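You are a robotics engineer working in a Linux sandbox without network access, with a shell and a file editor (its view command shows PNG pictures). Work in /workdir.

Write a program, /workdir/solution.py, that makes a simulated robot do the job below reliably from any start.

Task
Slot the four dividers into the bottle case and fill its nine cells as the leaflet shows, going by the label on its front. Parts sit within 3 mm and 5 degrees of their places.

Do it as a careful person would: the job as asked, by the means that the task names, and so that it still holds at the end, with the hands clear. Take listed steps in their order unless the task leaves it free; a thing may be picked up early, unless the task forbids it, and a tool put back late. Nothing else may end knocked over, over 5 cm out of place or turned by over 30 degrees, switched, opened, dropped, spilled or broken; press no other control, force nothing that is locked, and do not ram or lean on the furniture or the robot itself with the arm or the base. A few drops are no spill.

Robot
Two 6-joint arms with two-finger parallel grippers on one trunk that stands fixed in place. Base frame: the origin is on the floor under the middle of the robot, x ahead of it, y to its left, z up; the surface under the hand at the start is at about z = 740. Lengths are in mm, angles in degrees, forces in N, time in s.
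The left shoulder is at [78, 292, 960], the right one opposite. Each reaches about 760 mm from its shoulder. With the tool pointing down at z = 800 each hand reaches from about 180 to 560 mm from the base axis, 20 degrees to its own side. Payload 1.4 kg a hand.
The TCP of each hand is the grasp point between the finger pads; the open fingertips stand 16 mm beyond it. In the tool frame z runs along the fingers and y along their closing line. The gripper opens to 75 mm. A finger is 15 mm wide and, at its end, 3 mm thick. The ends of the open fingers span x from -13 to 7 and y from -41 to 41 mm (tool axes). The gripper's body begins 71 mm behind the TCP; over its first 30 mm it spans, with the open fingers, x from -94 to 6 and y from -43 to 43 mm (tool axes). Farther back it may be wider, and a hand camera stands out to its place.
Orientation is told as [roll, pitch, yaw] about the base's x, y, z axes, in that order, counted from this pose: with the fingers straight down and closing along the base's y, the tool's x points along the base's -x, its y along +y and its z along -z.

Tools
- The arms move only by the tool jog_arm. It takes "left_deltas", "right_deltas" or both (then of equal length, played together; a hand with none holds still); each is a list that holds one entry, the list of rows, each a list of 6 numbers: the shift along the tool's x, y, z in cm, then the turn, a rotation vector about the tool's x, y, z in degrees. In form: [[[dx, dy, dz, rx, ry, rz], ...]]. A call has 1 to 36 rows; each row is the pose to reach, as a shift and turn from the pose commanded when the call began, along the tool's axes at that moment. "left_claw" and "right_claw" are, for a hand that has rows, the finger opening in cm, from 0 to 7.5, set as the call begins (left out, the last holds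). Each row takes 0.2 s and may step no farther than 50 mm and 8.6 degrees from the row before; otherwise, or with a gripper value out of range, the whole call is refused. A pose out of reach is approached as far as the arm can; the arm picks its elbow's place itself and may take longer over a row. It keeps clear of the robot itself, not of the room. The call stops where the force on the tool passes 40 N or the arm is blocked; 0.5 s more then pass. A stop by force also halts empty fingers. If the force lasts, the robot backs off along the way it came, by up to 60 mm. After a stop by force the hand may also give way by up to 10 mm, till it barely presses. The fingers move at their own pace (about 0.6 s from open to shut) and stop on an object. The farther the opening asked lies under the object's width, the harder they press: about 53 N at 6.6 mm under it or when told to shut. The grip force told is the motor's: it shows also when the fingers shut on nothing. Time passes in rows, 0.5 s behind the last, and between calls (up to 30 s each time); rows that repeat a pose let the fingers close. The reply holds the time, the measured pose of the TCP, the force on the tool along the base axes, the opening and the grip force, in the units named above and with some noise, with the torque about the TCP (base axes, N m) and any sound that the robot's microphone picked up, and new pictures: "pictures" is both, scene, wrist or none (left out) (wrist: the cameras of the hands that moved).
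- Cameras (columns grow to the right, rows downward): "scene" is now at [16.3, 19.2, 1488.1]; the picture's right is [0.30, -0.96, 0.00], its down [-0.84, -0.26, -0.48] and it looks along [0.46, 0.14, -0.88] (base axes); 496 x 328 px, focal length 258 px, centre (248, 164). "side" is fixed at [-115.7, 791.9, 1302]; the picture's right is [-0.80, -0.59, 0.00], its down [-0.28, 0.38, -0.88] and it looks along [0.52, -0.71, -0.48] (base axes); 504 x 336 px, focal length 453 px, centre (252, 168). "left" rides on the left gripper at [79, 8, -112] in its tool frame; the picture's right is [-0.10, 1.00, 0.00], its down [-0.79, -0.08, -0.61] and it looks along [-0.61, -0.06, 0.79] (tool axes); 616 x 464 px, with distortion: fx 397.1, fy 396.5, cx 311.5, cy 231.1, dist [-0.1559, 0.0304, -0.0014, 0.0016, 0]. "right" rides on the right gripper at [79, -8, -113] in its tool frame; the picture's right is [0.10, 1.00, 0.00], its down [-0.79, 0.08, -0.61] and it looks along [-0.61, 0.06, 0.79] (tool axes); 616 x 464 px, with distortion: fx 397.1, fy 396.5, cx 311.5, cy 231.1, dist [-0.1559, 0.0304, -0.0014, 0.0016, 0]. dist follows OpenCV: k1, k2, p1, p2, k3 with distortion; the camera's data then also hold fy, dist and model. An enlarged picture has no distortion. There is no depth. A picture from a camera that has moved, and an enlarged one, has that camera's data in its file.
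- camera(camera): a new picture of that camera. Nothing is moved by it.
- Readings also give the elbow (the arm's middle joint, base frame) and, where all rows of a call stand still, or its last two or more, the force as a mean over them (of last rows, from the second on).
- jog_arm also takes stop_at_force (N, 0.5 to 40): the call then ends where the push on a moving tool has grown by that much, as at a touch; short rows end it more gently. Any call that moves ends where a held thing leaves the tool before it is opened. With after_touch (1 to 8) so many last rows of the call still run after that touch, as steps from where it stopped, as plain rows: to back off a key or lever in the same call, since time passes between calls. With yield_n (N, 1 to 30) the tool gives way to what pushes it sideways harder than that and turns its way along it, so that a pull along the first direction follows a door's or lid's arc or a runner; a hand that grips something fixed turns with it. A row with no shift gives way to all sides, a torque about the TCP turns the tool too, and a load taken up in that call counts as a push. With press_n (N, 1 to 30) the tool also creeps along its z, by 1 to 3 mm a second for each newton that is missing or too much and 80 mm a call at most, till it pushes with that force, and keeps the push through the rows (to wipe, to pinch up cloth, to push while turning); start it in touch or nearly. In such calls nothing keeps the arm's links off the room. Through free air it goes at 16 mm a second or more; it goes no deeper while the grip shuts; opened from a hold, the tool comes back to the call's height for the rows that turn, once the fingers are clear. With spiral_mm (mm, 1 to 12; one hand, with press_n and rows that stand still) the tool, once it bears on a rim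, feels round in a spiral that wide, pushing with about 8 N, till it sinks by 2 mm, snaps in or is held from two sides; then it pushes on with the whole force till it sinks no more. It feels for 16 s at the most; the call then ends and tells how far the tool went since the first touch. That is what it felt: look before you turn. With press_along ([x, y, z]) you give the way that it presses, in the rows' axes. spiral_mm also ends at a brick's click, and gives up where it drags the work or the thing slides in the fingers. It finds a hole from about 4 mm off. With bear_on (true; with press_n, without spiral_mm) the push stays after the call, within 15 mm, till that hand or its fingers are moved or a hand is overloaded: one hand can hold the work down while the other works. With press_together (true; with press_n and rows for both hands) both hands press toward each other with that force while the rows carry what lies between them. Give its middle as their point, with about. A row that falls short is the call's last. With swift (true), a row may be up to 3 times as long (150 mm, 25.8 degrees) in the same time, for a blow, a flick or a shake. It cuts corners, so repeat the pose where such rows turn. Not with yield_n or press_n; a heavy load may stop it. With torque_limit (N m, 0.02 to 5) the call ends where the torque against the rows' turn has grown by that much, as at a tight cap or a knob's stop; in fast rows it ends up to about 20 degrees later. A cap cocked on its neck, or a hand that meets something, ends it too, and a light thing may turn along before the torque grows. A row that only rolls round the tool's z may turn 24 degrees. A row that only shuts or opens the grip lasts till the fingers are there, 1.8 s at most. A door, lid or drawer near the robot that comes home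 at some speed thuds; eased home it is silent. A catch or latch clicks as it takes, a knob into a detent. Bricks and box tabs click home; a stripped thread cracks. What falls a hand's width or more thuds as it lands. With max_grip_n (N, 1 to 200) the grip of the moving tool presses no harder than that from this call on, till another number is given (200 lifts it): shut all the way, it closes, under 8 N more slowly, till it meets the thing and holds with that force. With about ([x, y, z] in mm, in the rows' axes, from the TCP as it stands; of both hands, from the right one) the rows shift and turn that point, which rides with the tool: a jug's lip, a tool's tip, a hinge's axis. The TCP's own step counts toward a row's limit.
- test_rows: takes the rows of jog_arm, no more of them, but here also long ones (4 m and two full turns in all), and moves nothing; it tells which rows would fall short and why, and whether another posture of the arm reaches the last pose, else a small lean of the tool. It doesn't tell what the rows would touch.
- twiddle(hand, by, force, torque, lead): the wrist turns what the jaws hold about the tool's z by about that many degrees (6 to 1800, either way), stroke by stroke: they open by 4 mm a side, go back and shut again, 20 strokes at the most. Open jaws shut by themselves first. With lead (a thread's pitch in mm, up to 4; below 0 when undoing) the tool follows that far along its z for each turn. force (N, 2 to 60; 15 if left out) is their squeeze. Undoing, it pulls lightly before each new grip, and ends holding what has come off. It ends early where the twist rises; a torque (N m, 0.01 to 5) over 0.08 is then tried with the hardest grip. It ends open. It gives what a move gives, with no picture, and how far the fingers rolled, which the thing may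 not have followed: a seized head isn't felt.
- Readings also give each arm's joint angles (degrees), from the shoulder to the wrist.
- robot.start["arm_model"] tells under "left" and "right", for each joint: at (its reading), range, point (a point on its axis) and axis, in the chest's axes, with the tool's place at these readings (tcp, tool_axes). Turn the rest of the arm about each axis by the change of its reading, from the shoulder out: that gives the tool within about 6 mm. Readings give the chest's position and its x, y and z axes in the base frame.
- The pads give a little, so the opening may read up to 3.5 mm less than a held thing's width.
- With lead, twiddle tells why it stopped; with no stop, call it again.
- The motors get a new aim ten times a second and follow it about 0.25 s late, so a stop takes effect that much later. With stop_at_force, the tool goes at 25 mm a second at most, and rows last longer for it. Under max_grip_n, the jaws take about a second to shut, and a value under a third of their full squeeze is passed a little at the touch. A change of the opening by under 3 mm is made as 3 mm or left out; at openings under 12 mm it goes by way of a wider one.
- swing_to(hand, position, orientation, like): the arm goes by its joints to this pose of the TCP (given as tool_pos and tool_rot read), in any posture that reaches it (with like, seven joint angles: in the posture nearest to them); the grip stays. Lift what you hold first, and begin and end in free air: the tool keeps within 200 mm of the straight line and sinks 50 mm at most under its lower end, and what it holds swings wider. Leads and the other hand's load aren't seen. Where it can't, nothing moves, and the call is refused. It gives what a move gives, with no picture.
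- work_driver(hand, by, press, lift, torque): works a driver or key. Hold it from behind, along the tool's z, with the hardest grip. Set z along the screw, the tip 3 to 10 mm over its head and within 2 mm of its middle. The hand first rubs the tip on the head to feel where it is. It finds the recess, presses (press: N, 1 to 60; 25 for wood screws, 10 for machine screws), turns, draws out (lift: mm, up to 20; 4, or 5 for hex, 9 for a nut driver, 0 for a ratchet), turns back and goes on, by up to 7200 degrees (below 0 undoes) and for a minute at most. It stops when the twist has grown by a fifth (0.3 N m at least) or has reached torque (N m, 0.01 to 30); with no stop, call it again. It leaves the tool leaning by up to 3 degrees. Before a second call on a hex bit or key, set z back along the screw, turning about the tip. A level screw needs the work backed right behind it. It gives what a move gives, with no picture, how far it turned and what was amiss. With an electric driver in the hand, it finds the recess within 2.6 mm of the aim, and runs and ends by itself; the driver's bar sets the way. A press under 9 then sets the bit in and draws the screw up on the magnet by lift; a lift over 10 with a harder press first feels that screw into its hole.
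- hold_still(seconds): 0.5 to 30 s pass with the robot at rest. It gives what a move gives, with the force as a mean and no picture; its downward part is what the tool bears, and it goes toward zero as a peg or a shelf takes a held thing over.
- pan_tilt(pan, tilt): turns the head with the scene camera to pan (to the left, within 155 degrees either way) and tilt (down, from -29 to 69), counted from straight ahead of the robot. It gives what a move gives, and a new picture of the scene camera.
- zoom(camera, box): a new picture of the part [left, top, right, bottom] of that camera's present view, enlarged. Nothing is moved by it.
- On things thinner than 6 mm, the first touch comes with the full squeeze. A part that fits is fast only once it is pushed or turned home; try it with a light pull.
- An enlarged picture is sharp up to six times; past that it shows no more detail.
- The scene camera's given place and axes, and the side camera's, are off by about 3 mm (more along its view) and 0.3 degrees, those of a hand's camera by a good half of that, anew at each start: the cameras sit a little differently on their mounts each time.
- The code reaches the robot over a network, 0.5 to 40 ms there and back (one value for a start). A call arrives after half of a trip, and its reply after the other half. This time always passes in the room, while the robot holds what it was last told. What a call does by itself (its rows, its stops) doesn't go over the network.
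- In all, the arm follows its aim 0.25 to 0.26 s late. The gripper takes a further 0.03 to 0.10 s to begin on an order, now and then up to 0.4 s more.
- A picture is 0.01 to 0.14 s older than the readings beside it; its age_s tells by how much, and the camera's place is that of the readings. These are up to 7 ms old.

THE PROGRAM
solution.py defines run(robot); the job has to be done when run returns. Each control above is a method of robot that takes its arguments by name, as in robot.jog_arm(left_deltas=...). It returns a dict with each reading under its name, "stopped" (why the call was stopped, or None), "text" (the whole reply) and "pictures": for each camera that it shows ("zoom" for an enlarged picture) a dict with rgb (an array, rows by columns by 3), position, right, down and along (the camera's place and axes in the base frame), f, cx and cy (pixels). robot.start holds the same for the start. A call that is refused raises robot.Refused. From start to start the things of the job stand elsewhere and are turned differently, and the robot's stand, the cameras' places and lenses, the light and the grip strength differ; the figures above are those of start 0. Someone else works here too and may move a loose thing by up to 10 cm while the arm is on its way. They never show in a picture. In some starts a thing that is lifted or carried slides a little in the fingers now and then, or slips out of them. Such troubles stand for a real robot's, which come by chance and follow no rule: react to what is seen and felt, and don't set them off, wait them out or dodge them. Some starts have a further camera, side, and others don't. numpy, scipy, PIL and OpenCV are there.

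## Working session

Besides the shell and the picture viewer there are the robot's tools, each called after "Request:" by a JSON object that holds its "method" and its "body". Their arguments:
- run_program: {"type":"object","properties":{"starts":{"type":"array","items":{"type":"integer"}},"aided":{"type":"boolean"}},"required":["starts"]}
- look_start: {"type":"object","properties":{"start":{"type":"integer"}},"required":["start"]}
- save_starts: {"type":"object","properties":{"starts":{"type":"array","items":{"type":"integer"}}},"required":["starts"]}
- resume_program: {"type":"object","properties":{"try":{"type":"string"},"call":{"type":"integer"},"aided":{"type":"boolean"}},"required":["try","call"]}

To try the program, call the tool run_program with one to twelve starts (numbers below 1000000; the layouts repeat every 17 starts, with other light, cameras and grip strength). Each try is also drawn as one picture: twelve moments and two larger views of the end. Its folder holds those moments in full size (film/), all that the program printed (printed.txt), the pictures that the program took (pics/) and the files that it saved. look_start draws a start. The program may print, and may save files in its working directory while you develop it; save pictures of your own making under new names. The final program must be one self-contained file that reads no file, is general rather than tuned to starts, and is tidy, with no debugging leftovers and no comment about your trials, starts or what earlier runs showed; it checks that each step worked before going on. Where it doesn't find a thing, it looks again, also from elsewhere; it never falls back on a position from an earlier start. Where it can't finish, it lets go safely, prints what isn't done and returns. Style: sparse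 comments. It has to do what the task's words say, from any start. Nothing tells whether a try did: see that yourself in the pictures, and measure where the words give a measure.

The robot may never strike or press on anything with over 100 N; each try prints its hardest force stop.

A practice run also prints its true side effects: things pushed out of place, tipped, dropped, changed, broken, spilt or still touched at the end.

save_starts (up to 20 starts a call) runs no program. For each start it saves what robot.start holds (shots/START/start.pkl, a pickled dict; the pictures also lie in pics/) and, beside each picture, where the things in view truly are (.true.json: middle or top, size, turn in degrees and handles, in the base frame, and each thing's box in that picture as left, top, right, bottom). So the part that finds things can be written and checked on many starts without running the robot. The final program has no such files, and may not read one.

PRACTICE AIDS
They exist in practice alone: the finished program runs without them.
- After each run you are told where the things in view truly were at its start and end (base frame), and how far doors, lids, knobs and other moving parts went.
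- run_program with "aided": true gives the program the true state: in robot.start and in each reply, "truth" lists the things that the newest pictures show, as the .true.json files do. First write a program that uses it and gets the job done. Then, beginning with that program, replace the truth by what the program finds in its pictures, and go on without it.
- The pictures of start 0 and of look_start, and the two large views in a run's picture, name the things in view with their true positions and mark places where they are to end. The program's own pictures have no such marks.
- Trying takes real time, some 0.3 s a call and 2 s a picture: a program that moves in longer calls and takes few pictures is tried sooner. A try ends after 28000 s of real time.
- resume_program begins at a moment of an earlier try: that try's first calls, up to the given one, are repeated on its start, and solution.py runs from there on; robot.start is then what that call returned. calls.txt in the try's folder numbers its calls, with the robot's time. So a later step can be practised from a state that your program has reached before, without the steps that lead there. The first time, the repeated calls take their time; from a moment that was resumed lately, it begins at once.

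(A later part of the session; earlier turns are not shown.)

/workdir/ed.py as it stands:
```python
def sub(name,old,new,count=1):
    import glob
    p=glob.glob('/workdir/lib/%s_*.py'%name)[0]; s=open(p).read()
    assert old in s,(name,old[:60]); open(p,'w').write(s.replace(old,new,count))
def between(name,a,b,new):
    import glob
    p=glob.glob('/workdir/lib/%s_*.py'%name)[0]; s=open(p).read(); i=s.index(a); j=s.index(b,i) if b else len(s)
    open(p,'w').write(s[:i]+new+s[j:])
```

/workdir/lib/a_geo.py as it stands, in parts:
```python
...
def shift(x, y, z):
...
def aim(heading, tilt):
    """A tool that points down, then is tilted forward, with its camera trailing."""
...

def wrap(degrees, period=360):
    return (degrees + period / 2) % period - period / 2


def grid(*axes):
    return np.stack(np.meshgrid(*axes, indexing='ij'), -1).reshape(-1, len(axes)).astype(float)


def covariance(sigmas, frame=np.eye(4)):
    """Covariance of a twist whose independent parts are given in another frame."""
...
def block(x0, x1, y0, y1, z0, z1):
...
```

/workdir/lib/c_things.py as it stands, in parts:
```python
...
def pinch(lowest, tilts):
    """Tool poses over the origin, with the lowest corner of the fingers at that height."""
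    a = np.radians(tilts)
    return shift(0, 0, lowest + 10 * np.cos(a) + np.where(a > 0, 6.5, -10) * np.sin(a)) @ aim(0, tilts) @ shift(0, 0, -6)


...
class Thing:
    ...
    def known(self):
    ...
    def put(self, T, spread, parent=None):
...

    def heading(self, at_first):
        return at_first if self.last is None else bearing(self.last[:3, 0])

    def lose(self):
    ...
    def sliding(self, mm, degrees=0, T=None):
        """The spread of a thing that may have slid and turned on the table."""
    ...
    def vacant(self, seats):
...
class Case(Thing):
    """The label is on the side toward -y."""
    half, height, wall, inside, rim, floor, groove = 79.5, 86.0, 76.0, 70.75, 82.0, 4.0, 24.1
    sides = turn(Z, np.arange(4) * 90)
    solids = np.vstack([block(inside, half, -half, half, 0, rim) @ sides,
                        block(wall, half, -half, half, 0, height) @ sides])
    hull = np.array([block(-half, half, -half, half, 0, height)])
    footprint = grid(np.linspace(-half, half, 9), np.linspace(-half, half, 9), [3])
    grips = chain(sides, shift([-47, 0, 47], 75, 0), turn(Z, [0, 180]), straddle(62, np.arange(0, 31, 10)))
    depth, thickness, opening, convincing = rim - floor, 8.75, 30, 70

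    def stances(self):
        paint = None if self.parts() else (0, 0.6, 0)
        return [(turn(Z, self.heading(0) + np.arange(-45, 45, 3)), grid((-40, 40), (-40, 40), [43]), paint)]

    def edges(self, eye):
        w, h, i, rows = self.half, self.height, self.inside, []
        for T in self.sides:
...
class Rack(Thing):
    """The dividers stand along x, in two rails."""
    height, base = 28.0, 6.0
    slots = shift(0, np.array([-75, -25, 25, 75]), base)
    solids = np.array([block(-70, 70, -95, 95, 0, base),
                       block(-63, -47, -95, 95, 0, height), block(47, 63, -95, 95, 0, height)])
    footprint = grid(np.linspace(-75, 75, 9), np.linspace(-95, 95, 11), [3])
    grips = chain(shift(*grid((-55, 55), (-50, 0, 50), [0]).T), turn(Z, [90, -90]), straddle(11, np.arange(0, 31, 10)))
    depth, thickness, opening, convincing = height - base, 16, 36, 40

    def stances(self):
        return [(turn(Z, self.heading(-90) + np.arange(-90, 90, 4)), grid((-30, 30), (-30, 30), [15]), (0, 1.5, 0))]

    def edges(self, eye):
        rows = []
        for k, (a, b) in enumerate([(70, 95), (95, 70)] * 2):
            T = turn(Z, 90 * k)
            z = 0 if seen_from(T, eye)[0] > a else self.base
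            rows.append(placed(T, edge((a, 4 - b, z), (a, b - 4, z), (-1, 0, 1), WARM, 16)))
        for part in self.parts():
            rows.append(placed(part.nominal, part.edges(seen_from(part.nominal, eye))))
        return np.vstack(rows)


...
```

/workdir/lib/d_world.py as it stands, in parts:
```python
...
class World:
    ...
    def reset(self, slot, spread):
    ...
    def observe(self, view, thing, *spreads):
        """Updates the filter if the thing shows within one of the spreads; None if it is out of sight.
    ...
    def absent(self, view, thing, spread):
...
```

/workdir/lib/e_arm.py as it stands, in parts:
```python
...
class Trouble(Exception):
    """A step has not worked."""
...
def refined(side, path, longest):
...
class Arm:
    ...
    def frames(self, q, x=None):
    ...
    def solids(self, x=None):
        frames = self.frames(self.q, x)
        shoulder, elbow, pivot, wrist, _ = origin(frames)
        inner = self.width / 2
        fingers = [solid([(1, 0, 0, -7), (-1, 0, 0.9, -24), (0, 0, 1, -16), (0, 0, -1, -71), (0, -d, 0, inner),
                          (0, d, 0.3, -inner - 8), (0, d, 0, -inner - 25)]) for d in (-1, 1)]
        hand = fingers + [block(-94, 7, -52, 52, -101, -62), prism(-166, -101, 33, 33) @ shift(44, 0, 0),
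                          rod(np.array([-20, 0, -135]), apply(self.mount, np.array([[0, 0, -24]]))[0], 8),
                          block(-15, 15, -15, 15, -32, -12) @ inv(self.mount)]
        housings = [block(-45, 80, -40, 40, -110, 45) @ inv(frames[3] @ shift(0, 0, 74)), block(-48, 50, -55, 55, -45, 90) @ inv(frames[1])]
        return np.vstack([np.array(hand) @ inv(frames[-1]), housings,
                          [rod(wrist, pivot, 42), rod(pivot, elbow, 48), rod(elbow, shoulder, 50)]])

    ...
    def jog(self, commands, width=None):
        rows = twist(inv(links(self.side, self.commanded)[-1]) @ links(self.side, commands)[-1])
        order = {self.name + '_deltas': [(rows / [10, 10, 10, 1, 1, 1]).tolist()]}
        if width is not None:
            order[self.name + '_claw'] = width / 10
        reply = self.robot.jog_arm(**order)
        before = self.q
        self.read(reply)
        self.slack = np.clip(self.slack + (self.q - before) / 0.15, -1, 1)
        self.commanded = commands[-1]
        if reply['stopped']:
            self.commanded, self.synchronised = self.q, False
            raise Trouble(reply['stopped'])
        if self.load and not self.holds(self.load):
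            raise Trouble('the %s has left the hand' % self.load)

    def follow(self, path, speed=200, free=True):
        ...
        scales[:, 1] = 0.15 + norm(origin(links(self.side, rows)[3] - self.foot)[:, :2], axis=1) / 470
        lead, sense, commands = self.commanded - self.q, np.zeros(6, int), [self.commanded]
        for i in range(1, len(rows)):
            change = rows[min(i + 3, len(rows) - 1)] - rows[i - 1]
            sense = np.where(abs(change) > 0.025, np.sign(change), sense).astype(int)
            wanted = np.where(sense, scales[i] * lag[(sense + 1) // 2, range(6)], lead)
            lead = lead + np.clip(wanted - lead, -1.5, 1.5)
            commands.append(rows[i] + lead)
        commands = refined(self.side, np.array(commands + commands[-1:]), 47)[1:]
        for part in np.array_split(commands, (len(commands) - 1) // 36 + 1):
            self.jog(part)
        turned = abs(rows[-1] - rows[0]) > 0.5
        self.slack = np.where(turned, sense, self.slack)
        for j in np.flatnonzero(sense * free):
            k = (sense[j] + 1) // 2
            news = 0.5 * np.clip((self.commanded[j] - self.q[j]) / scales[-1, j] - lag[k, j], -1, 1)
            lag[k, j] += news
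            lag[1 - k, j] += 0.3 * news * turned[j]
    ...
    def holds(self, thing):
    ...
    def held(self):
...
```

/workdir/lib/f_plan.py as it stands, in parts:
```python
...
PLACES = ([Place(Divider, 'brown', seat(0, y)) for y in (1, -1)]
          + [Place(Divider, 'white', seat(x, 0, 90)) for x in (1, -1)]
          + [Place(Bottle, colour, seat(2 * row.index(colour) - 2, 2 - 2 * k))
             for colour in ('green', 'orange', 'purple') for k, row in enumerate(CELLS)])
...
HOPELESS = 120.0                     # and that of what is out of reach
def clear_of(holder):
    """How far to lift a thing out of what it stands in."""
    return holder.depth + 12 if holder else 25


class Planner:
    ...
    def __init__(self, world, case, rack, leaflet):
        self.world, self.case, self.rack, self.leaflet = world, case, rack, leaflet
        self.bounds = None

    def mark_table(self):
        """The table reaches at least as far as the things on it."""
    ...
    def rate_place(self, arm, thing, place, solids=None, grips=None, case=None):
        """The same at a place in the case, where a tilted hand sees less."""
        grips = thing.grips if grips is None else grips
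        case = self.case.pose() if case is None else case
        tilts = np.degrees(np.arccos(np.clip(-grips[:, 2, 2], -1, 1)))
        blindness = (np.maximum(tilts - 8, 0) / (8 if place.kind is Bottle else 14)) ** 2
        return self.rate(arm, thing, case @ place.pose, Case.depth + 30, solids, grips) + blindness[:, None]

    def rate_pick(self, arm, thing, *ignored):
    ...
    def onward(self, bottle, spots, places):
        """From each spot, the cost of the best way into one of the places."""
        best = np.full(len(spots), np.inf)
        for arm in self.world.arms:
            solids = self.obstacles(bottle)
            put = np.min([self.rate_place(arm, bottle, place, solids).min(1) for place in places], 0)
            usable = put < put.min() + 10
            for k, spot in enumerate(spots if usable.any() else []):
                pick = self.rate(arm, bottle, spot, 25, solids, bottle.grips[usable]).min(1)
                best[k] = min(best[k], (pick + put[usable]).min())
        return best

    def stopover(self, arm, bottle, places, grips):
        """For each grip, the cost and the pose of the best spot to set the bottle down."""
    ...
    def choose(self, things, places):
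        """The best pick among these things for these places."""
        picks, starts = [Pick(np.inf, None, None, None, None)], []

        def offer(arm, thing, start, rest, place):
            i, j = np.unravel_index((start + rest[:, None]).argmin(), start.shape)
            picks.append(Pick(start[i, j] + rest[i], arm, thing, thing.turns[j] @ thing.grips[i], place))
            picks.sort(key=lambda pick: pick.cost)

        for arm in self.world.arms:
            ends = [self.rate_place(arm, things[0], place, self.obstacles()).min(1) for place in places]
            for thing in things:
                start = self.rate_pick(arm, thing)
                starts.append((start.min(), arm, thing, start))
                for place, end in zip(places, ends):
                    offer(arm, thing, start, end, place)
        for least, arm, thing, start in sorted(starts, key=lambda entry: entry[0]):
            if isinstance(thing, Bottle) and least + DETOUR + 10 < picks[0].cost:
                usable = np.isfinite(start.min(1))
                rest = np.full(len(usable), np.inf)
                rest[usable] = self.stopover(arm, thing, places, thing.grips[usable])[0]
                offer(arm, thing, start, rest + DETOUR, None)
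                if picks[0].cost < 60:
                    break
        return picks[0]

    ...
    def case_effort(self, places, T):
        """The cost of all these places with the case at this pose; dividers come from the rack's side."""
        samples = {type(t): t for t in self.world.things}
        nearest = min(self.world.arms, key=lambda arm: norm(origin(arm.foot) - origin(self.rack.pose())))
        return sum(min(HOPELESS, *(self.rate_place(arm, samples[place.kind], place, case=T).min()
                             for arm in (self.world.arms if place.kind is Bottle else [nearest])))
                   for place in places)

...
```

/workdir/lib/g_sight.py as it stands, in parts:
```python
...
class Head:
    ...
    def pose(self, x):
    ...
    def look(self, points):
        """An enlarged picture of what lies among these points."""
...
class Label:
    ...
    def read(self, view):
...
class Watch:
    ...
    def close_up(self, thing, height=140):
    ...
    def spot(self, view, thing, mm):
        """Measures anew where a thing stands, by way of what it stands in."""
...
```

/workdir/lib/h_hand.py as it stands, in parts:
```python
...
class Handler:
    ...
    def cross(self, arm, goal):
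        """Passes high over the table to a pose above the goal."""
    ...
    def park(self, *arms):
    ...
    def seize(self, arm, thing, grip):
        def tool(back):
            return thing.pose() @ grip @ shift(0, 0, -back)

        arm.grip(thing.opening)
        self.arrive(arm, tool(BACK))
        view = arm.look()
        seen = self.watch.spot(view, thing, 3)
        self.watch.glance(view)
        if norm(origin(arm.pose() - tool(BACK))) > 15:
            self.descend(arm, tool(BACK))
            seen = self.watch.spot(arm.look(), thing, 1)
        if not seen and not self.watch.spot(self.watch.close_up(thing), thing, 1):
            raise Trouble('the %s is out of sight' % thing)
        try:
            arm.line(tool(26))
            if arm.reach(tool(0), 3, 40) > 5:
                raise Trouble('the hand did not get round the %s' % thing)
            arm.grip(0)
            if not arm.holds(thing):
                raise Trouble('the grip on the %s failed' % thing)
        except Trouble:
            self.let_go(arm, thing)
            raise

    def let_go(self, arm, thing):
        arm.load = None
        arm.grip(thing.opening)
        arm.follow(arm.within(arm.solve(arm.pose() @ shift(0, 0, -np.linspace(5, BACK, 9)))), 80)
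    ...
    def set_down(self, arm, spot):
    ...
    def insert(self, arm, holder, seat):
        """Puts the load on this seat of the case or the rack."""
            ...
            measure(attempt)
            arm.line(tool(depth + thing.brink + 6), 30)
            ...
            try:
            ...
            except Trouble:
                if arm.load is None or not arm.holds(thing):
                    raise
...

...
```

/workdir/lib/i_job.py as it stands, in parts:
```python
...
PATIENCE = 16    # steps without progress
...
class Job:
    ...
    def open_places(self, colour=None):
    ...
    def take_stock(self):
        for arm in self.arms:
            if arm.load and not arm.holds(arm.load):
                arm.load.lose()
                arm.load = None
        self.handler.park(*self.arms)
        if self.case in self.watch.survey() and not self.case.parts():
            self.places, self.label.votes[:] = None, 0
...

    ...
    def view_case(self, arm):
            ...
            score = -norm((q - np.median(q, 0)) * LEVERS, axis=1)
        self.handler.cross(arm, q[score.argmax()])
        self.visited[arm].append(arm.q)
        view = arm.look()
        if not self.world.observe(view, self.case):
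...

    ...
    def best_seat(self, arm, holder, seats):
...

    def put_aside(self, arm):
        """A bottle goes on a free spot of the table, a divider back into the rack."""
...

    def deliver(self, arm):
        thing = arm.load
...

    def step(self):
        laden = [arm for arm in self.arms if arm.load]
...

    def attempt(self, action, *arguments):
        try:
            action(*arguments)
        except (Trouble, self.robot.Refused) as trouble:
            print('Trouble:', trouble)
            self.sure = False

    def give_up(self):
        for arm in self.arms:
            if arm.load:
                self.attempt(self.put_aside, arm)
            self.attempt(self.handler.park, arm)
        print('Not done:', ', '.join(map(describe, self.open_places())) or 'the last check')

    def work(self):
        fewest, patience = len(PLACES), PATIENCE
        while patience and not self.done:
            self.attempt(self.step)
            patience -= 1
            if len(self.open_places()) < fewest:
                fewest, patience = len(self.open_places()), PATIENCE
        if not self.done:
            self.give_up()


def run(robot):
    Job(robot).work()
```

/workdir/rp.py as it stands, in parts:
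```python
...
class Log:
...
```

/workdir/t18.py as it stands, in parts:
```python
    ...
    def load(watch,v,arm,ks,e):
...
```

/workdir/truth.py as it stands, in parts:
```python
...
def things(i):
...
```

```bash
cd /workdir && export OMP_NUM_THREADS=1 && cat > mv.py <<'EOF'
"""things on the table that changed place between calls (aided logs)"""
import pickle,glob,sys,numpy as np
for d in sorted(sum([glob.glob('runs/%s*'%a) for a in sys.argv[1:]],[])):
    L=pickle.load(open(d+'/log.pkl','rb')); last={}; out=[]; known=None
    for k,c in enumerate([(0,0,L['start'])]+L['calls']):
        T=c[2].get('truth') or []
        for t in T:
            if t['name'] in('bottle case','divider holder'):
                p=np.array(t['centre'][:2]); 
                if t['name'] in last and np.linalg.norm(p-last[t['name']])>3.5: out.append('%d:%s%s'%(k,t['name'][-4:],(p-last[t['name']]).astype(int)))
                last[t['name']]=p
        B=[np.array(t['centre']) for t in T if t['name'].endswith('bottle') and t['centre'][2]<810.5]
        if known is None: known=list(B)
        for b in B:
            if min([np.linalg.norm(b-o) for o in known]+[999])>6: known.append(b); out.append('%d:b%s'%(k,b.astype(int)))
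    print(d[5:],' '.join(out))
EOF
python3 mv.py 013 014 015 016; grep -H -E "SLIDE|SET_DOWN" runs/01[56]*/log.txt | cut -c6-100
```

```text
013_start1 42:case[-35  15] 43:case[-7  1] 247:b[442  47 809] 336:b[381 -25 809]
013_start4 42:case[-36  -1] 43:case[-7  0]
013_start9 41:case[-35  13] 43:case[-5  3] 152:lder[-33  -3] 153:lder[-6  0] 267:b[313  53 809] 344:b[313  -8 809]
014_start36 224:b[307 129 809] 323:b[307  -5 809] 417:b[ 352 -259  781] 418:b[ 346 -261  782] 427:b[305 187 809] 439:b[308 193 809]
014_start41 40:case[-97  35] 41:case[-6  1] 116:lder[-52  -4] 117:lder[-6  2] 191:lder[26 -1] 192:lder[28  0] 193:lder[7 1] 276:b[321  76 809] 467:b[322   2 809] 512:b[339   3 809]
014_start42 40:case[-102   36] 247:b[369 300 809] 325:b[373 -47 809] 446:b[371 -34 809]
015_start37 
015_start39 86:case[-10   0] 87:case[ 4 -2]
015_start40 39:case[-29  25] 331:b[263 -32 809] 408:b[265 -79 809]
016_start44 41:case[-33  10] 42:case[-3  5] 240:b[350 287 809] 241:b[354 292 809] 244:b[357 299 808] 315:b[357  -6 809] 438:b[355 -22 809]
016_start45 102:case[ 4 -2]
016_start46 
016_start47 133:lder[-12  -4] 134:lder[-8 -3] 181:lder[12  7] 311:b[264 -66 809]
015_start40/log.txt:  29   59.4   SLIDE case left by [-30.64  25.71   0.  ]
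015_start40/log.txt: 322  530.0 SET_DOWN [260. -40. 740.]
015_start40/log.txt: 399  660.0 SET_DOWN [260. -85. 740.]
015_start40/log.txt: 446  743.4 SET_DOWN [260. -85. 740.]
016_start44/log.txt:  30   59.9   SLIDE case left by [-37.59  13.68   0.  ]
016_start44/log.txt: 232  382.6 SET_DOWN [350. 290. 740.]
016_start44/log.txt: 305  504.5 SET_DOWN [350. -10. 740.]
016_start44/log.txt: 353  587.8 SET_DOWN [350. -10. 740.]
016_start44/log.txt: 430  715.1 SET_DOWN [350. -25. 740.]
016_start44/log.txt: 479  798.1 SET_DOWN [350. -25. 740.]
016_start47/log.txt: 121  223.5 SLIDE rack left by [-18.79  -6.84   0.  ]
016_start47/log.txt: 167  296.0 SLIDE rack left by [19.37  7.77  0.  ]
016_start47/log.txt: 302  509.3 SET_DOWN [260. -70. 740.]
016_start47/log.txt: 410  686.1 SET_DOWN [245.  50. 740.]
```

```bash
cd /workdir && export OMP_NUM_THREADS=1 && sed -n '/^ 22[3-9] /,/^ 25[0-9] /p' runs/016_start44/log.txt | cut -c1-140 | head -40; cat > t23.py <<'EOF'
import pickle,glob,sys,numpy as np
L=pickle.load(open(glob.glob('runs/%s*/log.pkl'%sys.argv[1])[0],'rb')); p=np.array(eval(sys.argv[4]))
for k in range(int(sys.argv[2]),int(sys.argv[3])):
    n,a,r,_=L['calls'][k]; B=[t for t in r.get('truth') or [] if t['name'].endswith('bottle')]
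    if B:
        b=min(B,key=lambda t:np.linalg.norm(t['centre'][:2]-p)); h='left' if 'left_deltas' in a else 'right'
        print(k+1,n,b['centre'],b.get('tilt'),r.get(h+'_tool_pos'),r.get(h+'_tool_rot'),r.get(h+'_gripper_width'))
EOF
python3 t23.py 016_start44 235 247 350,290
```

```text
 226  372.6   v64 right green bottle#7 45/45 [-0.06 -0.3   2.46 -0.09 -0.3   0.07] 
 228  374.9   v65 right green bottle#7 48/57 [-0.56  0.29 -0.09  0.01  0.02  0.  ] 
 229  376.6   line right miss [ 0.63 -1.41  1.98] F [-8.4, -1.9, 1.0] w 44.1 
 230  378.7   line right miss [0.2  0.02 1.29] F [-9.3, -2.0, 0.1] w 44.1 
 232  382.6   line right miss [-3.1  -0.14 -2.45] F [-0.6, -1.3, -5.8] w 24.1 
 232  382.6   -> width 24.1
 232  382.6 SET_DOWN [350. 290. 740.]
 237  391.9   v67 right green bottle#7 27/29 [ 1.86  1.66  1.81  0.64 -0.54 -0.02] 
 240  396.6   line right miss [-2.08 -1.46 -1.91] F [0.3, -2.4, 1.6] w 24.1 
 241  398.3   line right miss [0.32 2.8  5.48] F [0.9, 1.9, 3.9] w 24.1 
 242  400.0   line right miss [0.69 3.9  9.16] F [0.2, 0.9, 3.7] w 24.1 
 243  402.1   line right miss [ 1.88  5.98 14.9 ] F [-0.1, 0.8, 3.6] w 24.1 
 245  407.0 TAKE left green bottle#7 tilt 10 at [354. 301. 740.]
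 250  417.7   v70 left green bottle#7 75/86 [ 1.89 -0.12  0.07  0.02  0.01 -0.02] 
236 zoom [355.0, 299.0, 981.0] 11 None None None
237 camera [355.0, 299.0, 981.0] 11 None None None
238 zoom [355.0, 299.0, 981.0] 11 None None None
239 jog_arm [348.0, 283.0, 821.0] 3 [346.7, 288.9, 895.6] [-4.4, -54.4, 65.2] 24.1
240 jog_arm [350.0, 287.0, 809.0] 2 [348.1, 291.6, 884.0] [-4.8, -55.0, 65.5] 24.1
241 jog_arm [354.0, 292.0, 809.0] 0 [353.4, 294.4, 883.5] [-5.4, -56.6, 65.8] 24.1
242 jog_arm [354.0, 294.0, 809.0] 0 [354.0, 295.4, 883.2] [-5.2, -57.2, 65.6] 24.1
243 jog_arm [356.0, 297.0, 809.0] 1 [355.3, 297.4, 883.0] [-5.2, -58.2, 65.5] 24.1
244 jog_arm [357.0, 299.0, 808.0] 0 [354.6, 298.3, 884.2] [-5.2, -58.3, 65.7] 44.1
245 jog_arm [357.0, 299.0, 808.0] 0 [336.3, 264.9, 906.4] [-4.7, -58.1, 65.2] 44.1
246 jog_arm [357.0, 299.0, 808.0] 0 [338.9, 263.9, 937.1] [-4.5, -58.2, 64.9] 44.1
247 jog_arm [357.0, 299.0, 808.0] 0 [238.5, -479.0, 989.9] [-2.4, -15.9, -36.2] 44.1
```

```bash
cd /workdir && export OMP_NUM_THREADS=1 && python3 - <<'EOF'
from ed import *
# arm
sub('e','''        self.commanded = commands[-1]
        if reply['stopped']:
            self.commanded, self.synchronised = self.q, False
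            raise Trouble(reply['stopped'])
        if self.load and not self.holds(self.load):
            raise Trouble('the %s has left the hand' % self.load)
''','''        self.commanded, self.synchronised = (self.q, False) if reply['stopped'] else (commands[-1], True)
        if self.load and not self.holds(self.load):
            lost, self.load = self.load, None
            lost.lose()
            raise Trouble('the %s has left the hand' % lost)
        if reply['stopped']:
            raise Trouble(reply['stopped'])
''')
sub('e','''        commands = refined(self.side, np.array(commands + commands[-1:]), 47)[1:]
''','''        # Back from a stretch, the hand needs a while to get to where it is read.
        rest = 8 if rows[:, 2].min() < min(42, rows[-1, 2] - 15) else 1
        commands = refined(self.side, np.array(commands + commands[-1:] * rest), 47)[1:]
''')
sub('e','''        housings = [block(-45, 80, -40, 40, -110, 45) @ inv(frames[3] @ shift(0, 0, 74)), block(-48, 50, -55, 55, -45, 90) @ inv(frames[1])]
''','''        housings = [block(-45, 80, -40, 40, -36, 119) @ inv(frames[3]),
                    block(-48, 50, -55, 55, -45, 90) @ inv(frames[1])]
''')
# things
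sub('c',"depth, thickness, opening, convincing = rim - floor, 8.75, 30, 70","depth, headroom, thickness, opening, convincing = rim - floor, 30, 8.75, 30, 70")
sub('c',"depth, thickness, opening, convincing = height - base, 16, 36, 40","depth, headroom, thickness, opening, convincing = height - base, 12, 16, 36, 40")
sub('c',"half, height, wall, inside, rim, floor, groove = 79.5, 86.0, 76.0, 70.75, 82.0, 4.0, 24.1","half, height, wall, inside, rim, floor, groove = 79.5, 86.0, 76.0, 70.75, 82.0, 4.0, 24.1")
sub('c','''    return shift(0, 0, lowest + 10 * np.cos(a) + np.where(a > 0, 6.5, -10) * np.sin(a)) @ aim(0, tilts) @ shift(0, 0, -6)
''','''    height = lowest + 10 * np.cos(a) + np.where(a > 0, 6.5, -10) * np.sin(a)
    return shift(0, 0, height) @ aim(0, tilts) @ shift(0, 0, -6)
''')
between('a',"def wrap(","def grid(","")
# planner
sub('f',"return holder.depth + 12 if holder else 25","return holder.depth + holder.headroom if holder else 25")
sub('f',"case @ place.pose, Case.depth + 30, solids","case @ place.pose, clear_of(self.case), solids")
sub('f',"        self.bounds = None\n","        self.bounds = None\n        self.whim = 0    # the chance in the choice of a grip; it grows while steps fail\n")
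sub('f',"""                start = self.rate_pick(arm, thing)
""","""                start = self.rate_pick(arm, thing)
                start += self.whim * self.world.random.random(start.shape)
""")
sub('f',"""            put = np.min([self.rate_place(arm, bottle, place, solids).min(1) for place in places], 0)
""","""            put = np.min([self.rate_place(arm, bottle, place, solids).min(1) for place in places], 0, initial=np.inf)
""")
sub('f',"""        return sum(min(HOPELESS, *(self.rate_place(arm, samples[place.kind], place, case=T).min()
                             for arm""","""        return sum(min(HOPELESS, *(self.rate_place(arm, samples[place.kind], place, case=T).min()
                                   for arm""")
sub('h',"if arm.load is None or not arm.holds(thing):","if arm.load is None:")
# job
sub('i','''        for arm in self.arms:
            if arm.load and not arm.holds(arm.load):
                arm.load.lose()
                arm.load = None
        self.handler.park(*self.arms)
''','''        self.handler.park(*self.arms)
''')
sub('i','''        self.handler.cross(arm, q[score.argmax()])
        self.visited[arm].append(arm.q)
''','''        self.visited[arm].append(q[score.argmax()])
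        self.handler.cross(arm, q[score.argmax()])
''')
between('i',"    def put_aside(","    def deliver(",'''    def put_on_table(self, arm):
        places = self.open_places(arm.load.colour) if self.case.known else []
        costs, spots = self.planner.stopover(arm, arm.load, places, inv(arm.held())[None])
        if costs[0] == np.inf:
            raise Trouble('no free spot for the %s' % arm.load)
        self.handler.set_down(arm, spots[0])

    def put_aside(self, arm):
        """A bottle goes on the table, a divider back into the rack."""
        if isinstance(arm.load, Bottle):
            return self.put_on_table(arm)
        seat = self.best_seat(arm, self.rack, self.rack.vacant(Rack.slots))
        if seat is None:
            raise Trouble('no slot of the rack can be reached')
        self.handler.insert(arm, self.rack, seat)

''')
between('i',"        view = arm.look()\n        self.watch.spot(view, thing, 1)","    def step(",'''        view = arm.look()
        self.watch.spot(view, thing, 1)
        if self.world.absent(view, thing, thing.play) or thing.astray() > 2.2:
            self.handler.park(arm)
            self.inspect([thing])

    def inspect(self, parts):
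        """Checks with the head's camera; a part that sits near the limit of 3 mm is put in once more."""
        view = self.watch.close_up(self.case)
        self.watch.spot(view, self.case, 1)
        for part in parts:
            if self.world.absent(view, part, part.play):
                part.lose()
                raise Trouble('the %s is not in its place' % part)
            if isinstance(part, Bottle) and part not in self.reseated:
                self.world.reset(part.slot, part.play)
                if self.world.observe(view, part) and part.astray() > 2.8:
                    self.reseated.append(part)
                    part.put(part.pose(), part.play, self.case)
                    raise Trouble('the %s sits too far to one side' % part)

''')
sub('c','''    def heading(self, at_first):''','''    def astray(self):
        """How far it has been seen from where it was put."""
        return norm(self.world.x[self.slot][:2])

    def heading(self, at_first):''')
between('i',"    def attempt(","def run(",'''    def attempt(self, action, *arguments):
        try:
            action(*arguments)
        except (Trouble, ValueError, self.robot.Refused) as trouble:
            print('Trouble:', trouble)
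            self.sure = False
            self.planner.whim += 3

    def give_up(self):
        for arm in self.arms:
            for way in (self.put_aside, self.put_aside, self.put_on_table, self.put_on_table):
                if arm.load:
                    self.attempt(way, arm)
            self.attempt(self.handler.park, arm)
        print('Not done:', ', '.join(map(describe, self.open_places())) or 'the last check')

    def work(self):
        fewest, patience = len(PLACES), PATIENCE
        while patience and not self.done:
            self.attempt(self.step)
            patience -= 1
            if len(self.open_places()) < fewest:
                fewest, patience, self.planner.whim = len(self.open_places()), PATIENCE, 0
        if not self.done:
            self.give_up()


''')
EOF
grep -n "astray\|def put" lib/c_things.py; sed -n '/def seek_inside/,/def sort_dividers/p' lib/g_sight.py | head -5
```

```text
53:    def put(self, T, spread, parent=None):
58:    def astray(self):
    def seek_inside(self, thing, holder, seats):
        """Seeks a thing that may have fallen into one of these seats."""
        seats = holder.vacant(seats)
        if thing.nominal is not None or not holder.known or not seats:
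            return
```

```bash
cd /workdir && export OMP_NUM_THREADS=1 && cat > t24.py <<'EOF'
"""can a divider that stands proud be measured?  wrist view after release, and the next head close-up"""
from rp import *
R={}
for d in sorted(sum([glob.glob('runs/%s*'%a) for a in sys.argv[1:] if a[0]!='-'],[])):
    G=Log(d[5:]); W=G.W; case=W.things[0]
    for k in range(3,7):
        i=min(i for i,S in enumerate(G.snaps) if S['things'][k][1]==('t',0))
        for j,who in((i,'wrist'),(len(G.snaps)-1,'last')):
          for dz in(0,-4):
            v=G.view(j); t=W.things[k]; W.observe(v,case,case.sliding(1,.5)); t.nominal=t.nominal@shift(0,0,dz)
            W.reset(t.slot,t.play+covariance([0,0,2.5,0,1,0])); ok=W.observe(v,t)
            R.setdefault((who,dz),[]).append([*(W.x[t.slot][[0,1,2,4]]+[0,0,dz,0]),bool(ok)])
for k,v in R.items():
    v=np.array(v); print(k,'ok',v[:,4].mean()); v=v[v[:,4]>0]; print(np.percentile(v[:,:4],[0,10,50,90,100],axis=0).T)
EOF
python3 t24.py 015 016
```

```text
('wrist', 0) ok 1.0
[[-0.12 -0.09  0.    0.02  0.08]
 [-1.21 -0.59 -0.1   0.24  0.33]
 [-0.31 -0.07  0.51  1.08  2.2 ]
 [-0.24 -0.15  0.03  0.22  0.38]]
('wrist', -4) ok 1.0
[[-0.   -0.    0.    0.    0.01]
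 [-1.06 -0.68 -0.02  0.37  0.42]
 [-3.49 -3.28 -2.85 -2.19 -2.11]
 [-0.21 -0.12  0.03  0.16  0.39]]
('last', 0) ok 0.10714285714285714
[[ 0.    0.    0.    0.    0.  ]
 [-0.05 -0.04 -0.01  0.16  0.2 ]
 [-0.   -0.    0.01  0.01  0.02]
 [-0.08 -0.07 -0.    0.    0.  ]]
('last', -4) ok 0.14285714285714285
[[-0.    0.    0.    0.    0.  ]
 [-0.02 -0.02 -0.    0.11  0.16]
 [-4.   -3.99 -3.96 -3.9  -3.88]
 [-0.07 -0.05  0.    0.17  0.24]]
```

```bash
cd /workdir && wc -l lib/*.py && cat lib/i_job.py
```

```text
  131 lib/a_geo.py
   98 lib/b_view.py
  228 lib/c_things.py
  199 lib/d_world.py
  253 lib/e_arm.py
  265 lib/f_plan.py
  179 lib/g_sight.py
  180 lib/h_hand.py
  238 lib/i_job.py
   90 lib/z_dev.py
 1861 total
# The job

PATIENCE = 16    # steps without progress


def fills(thing, place):
    return (type(thing), thing.colour) == place[:2] and norm(origin(thing.nominal - place.pose)) < 1


def describe(place):
    return '%s %s' % (place.colour, place.kind.__name__.lower())


class Job:
    def __init__(self, robot):
        self.robot = robot
        self.world = World()
        self.arms = [Arm(robot, self.world, name) for name in ('left', 'right')]
        self.watch = Watch(robot, self.world)
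        self.case, self.rack = self.watch.case, self.watch.rack
        self.planner = Planner(self.world, self.case, self.rack, self.watch.leaflet)
        self.handler = Handler(self.world, self.watch, self.planner)
        self.label = Label(self.world, self.case)
        self.places = None
        self.visited = {arm: [] for arm in self.arms}
        self.reseated = []
        self.sure = self.stopover = self.done = False

    def open_places(self, colour=None):
        return [place for place in self.places or PLACES if colour in (None, place.colour)
                and not any(fills(part, place) for part in self.case.parts())]

    def seated(self, thing):
        return thing.parent is self.case and any(fills(thing, place) for place in self.places)

    def take_stock(self):
        self.handler.park(*self.arms)
        if self.case in self.watch.survey() and not self.case.parts():
            self.places, self.label.votes[:] = None, 0
        if not (self.case.known and self.rack.known):
            self.look_around(lambda: self.case.known and self.rack.known)
            raise Trouble('the case or the rack was not to be seen')
        if self.planner.bounds is None:
            view = self.watch.close_up(self.rack, 90)
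            self.watch.spot(view, self.rack, 0)
            self.watch.sort_dividers(view)
            self.planner.mark_table()
        self.sure = True

    def viewpoints(self, arm, target):
        self.handler.park(*(other for other in self.arms if other is not arm))
        return viewpoints(arm, np.array(target), np.vstack([self.handler.obstacles(arm), BLANKET]))

    def look_around(self, found):
        """Seeks with the wrist cameras what the head cannot see."""
        for x, y in ((560, 200), (350, 200), (480, 420), (560, -20), (350, -20), (560, -260), (350, -260)):
            arm = self.arms[y < 0]
            q = self.viewpoints(arm, (x, y, TABLE))
            if len(q) and not arm.load and not found():
                self.handler.cross(arm, q[origin(arm.frames(q)[-1])[:, 2].argmax()])
                view = arm.look()
                for thing in self.watch.standing():
                    self.world.observe(view, thing)
                self.watch.seek(view)

    def view_case(self, arm):
        """Looks at the case from a new posture, if it can at a side of which nothing is known."""
        q = self.viewpoints(arm, origin(self.case.pose()) + [0, 0, 50])
        if not len(q):
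            arm.sightings = np.inf
            return
        if self.visited[arm]:
            score = norm((q[:, None] - self.visited[arm]) * LEVERS, axis=2).min(1)
            if self.label.side() is None:
                facing = self.label.facing(origin(arm.frames(q)[-1] @ arm.mount))
                score += 1000 * np.clip(facing[:, self.label.votes == 0], 0, 0.35).sum(1)
        else:
            score = -norm((q - np.median(q, 0)) * LEVERS, axis=1)
        self.visited[arm].append(q[score.argmax()])
        self.handler.cross(arm, q[score.argmax()])
        view = arm.look()
        if not self.world.observe(view, self.case):
            if arm.sightings < 3:
                arm.forget()
            raise Trouble('the case is not where the %s hand sought it' % arm.name)
        arm.sightings += 1
        self.label.read(view)
        for thing in self.watch.standing()[1:]:
            self.world.observe(view, thing)

    def prepare(self):
        """Measures the errors of both arms against the case, and finds its label."""
        view = self.watch.close_up(self.case, 90)
        self.watch.spot(view, self.case, 0)
        self.label.read(view)
        for arm in self.arms[::-1]:
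            while arm.sightings < 5:
                self.view_case(arm)
        for arm in self.arms * 2:
            if self.label.side() is None:
                self.view_case(arm)
        if self.label.side() is None:
            self.label.votes[:] = 0
            raise Trouble('the label is not to be seen')
        front = Case.sides[self.label.side()]
        self.places = [place._replace(pose=front @ place.pose) for place in PLACES]
        self.draw_near(self.case, self.planner.case_effort, 12)

    def draw_near(self, thing, effort, gain):
        drag = self.planner.drag(thing, lambda T: effort(self.open_places(), T), gain)
        if drag:
            self.handler.slide(thing, *drag)
        return bool(drag)

    def fetch(self, place):
        """Takes up the next thing, or first makes it easier to reach."""
        spare = [t for t in self.world.things if t.known and t.colour and not self.seated(t)]
        things = [t for t in spare if t.parent is self.case][:1] or [t for t in spare if t.colour == place.colour]
        if not things:
            self.look_around(lambda: sum(t.known and t.colour == place.colour for t in self.world.things) > sum(
                t.colour == place.colour for t in self.case.parts()))
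            raise Trouble('no %s was to be seen' % describe(place))
        if not self.rack.parts() and self.draw_near(self.rack, lambda places, T: 0, 1):
            return
        pick = self.planner.choose(things, self.open_places(things[0].colour))
        if pick.cost > 20 and place.kind is Divider and self.draw_near(self.rack, self.planner.rack_effort, 5):
            return
        if pick.cost > 40 and self.draw_near(self.case, self.planner.case_effort, 10):
            return
        self.stopover = pick.place is None
        if pick.cost == np.inf:
            for other in self.planner.blockers(things, [t for t in spare if isinstance(t, Bottle)]):
                pick = min(pick, self.planner.choose([other], self.open_places(other.colour)), key=lambda p: p.cost)
        if pick.cost == np.inf:
            raise Trouble('no %s can be reached' % describe(place))
        self.handler.take(pick.arm, pick.thing, pick.grip)

    def best_seat(self, arm, holder, seats):
        thing, grips, solids = arm.load, inv(arm.held())[None], self.handler.obstacles(arm)
        costs = np.array([self.planner.rate(arm, thing, holder.pose() @ T, holder.depth + 30, solids, grips)[0]
                          for T in seats])
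        k, j = np.unravel_index(costs.argmin(), costs.shape)
        return seats[k] @ thing.turns[j] if costs[k, j] < np.inf else None

    def put_on_table(self, arm):
        places = self.open_places(arm.load.colour) if self.case.known else []
        costs, spots = self.planner.stopover(arm, arm.load, places, inv(arm.held())[None])
        if costs[0] == np.inf:
            raise Trouble('no free spot for the %s' % arm.load)
        self.handler.set_down(arm, spots[0])

    def put_aside(self, arm):
        """A bottle goes on the table, a divider back into the rack."""
        if isinstance(arm.load, Bottle):
            return self.put_on_table(arm)
        seat = self.best_seat(arm, self.rack, self.rack.vacant(Rack.slots))
        if seat is None:
            raise Trouble('no slot of the rack can be reached')
        self.handler.insert(arm, self.rack, seat)

    def deliver(self, arm):
        thing = arm.load
        self.handler.park(*(other for other in self.arms if other is not arm))
        seat = self.best_seat(arm, self.case, [place.pose for place in self.open_places(thing.colour)])
        if seat is None or self.stopover or thing.colour != self.open_places()[0].colour:
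            self.stopover = False
            return self.put_aside(arm)
        try:
            self.handler.insert(arm, self.case, seat)
        except Jam:
            self.stopover = True
            raise
        self.watch.vouched = []
        view = arm.look()
        self.watch.spot(view, thing, 1)
        if self.world.absent(view, thing, thing.play) or thing.astray() > 2.2:
            self.handler.park(arm)
            self.inspect([thing])

    def inspect(self, parts):
        """Checks with the head's camera; a part that sits near the limit of 3 mm is put in once more."""
        view = self.watch.close_up(self.case)
        self.watch.spot(view, self.case, 1)
        for part in parts:
            if self.world.absent(view, part, part.play):
                part.lose()
                raise Trouble('the %s is not in its place' % part)
            if isinstance(part, Bottle) and part not in self.reseated:
                self.world.reset(part.slot, part.play)
                if self.world.observe(view, part) and part.astray() > 2.8:
                    self.reseated.append(part)
                    part.put(part.pose(), part.play, self.case)
                    raise Trouble('the %s sits too far to one side' % part)

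    def step(self):
        laden = [arm for arm in self.arms if arm.load]
        if not self.sure:
            self.take_stock()
        elif self.places is None:
            self.prepare()
        elif laden:
            self.deliver(laden[0])
        elif self.open_places():
            self.fetch(self.open_places()[0])
        else:
            self.take_stock()
            self.inspect(self.case.parts())
            self.done = True

    def attempt(self, action, *arguments):
        try:
            action(*arguments)
        except (Trouble, ValueError, self.robot.Refused) as trouble:
            print('Trouble:', trouble)
            self.sure = False
            self.planner.whim += 3

    def give_up(self):
        for arm in self.arms:
            for way in (self.put_aside, self.put_aside, self.put_on_table, self.put_on_table):
                if arm.load:
                    self.attempt(way, arm)
            self.attempt(self.handler.park, arm)
        print('Not done:', ', '.join(map(describe, self.open_places())) or 'the last check')

    def work(self):
        fewest, patience = len(PLACES), PATIENCE
        while patience and not self.done:
            self.attempt(self.step)
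            patience -= 1
            if len(self.open_places()) < fewest:
                fewest, patience, self.planner.whim = len(self.open_places()), PATIENCE, 0
        if not self.done:
            self.give_up()


def run(robot):
    Job(robot).work()
```

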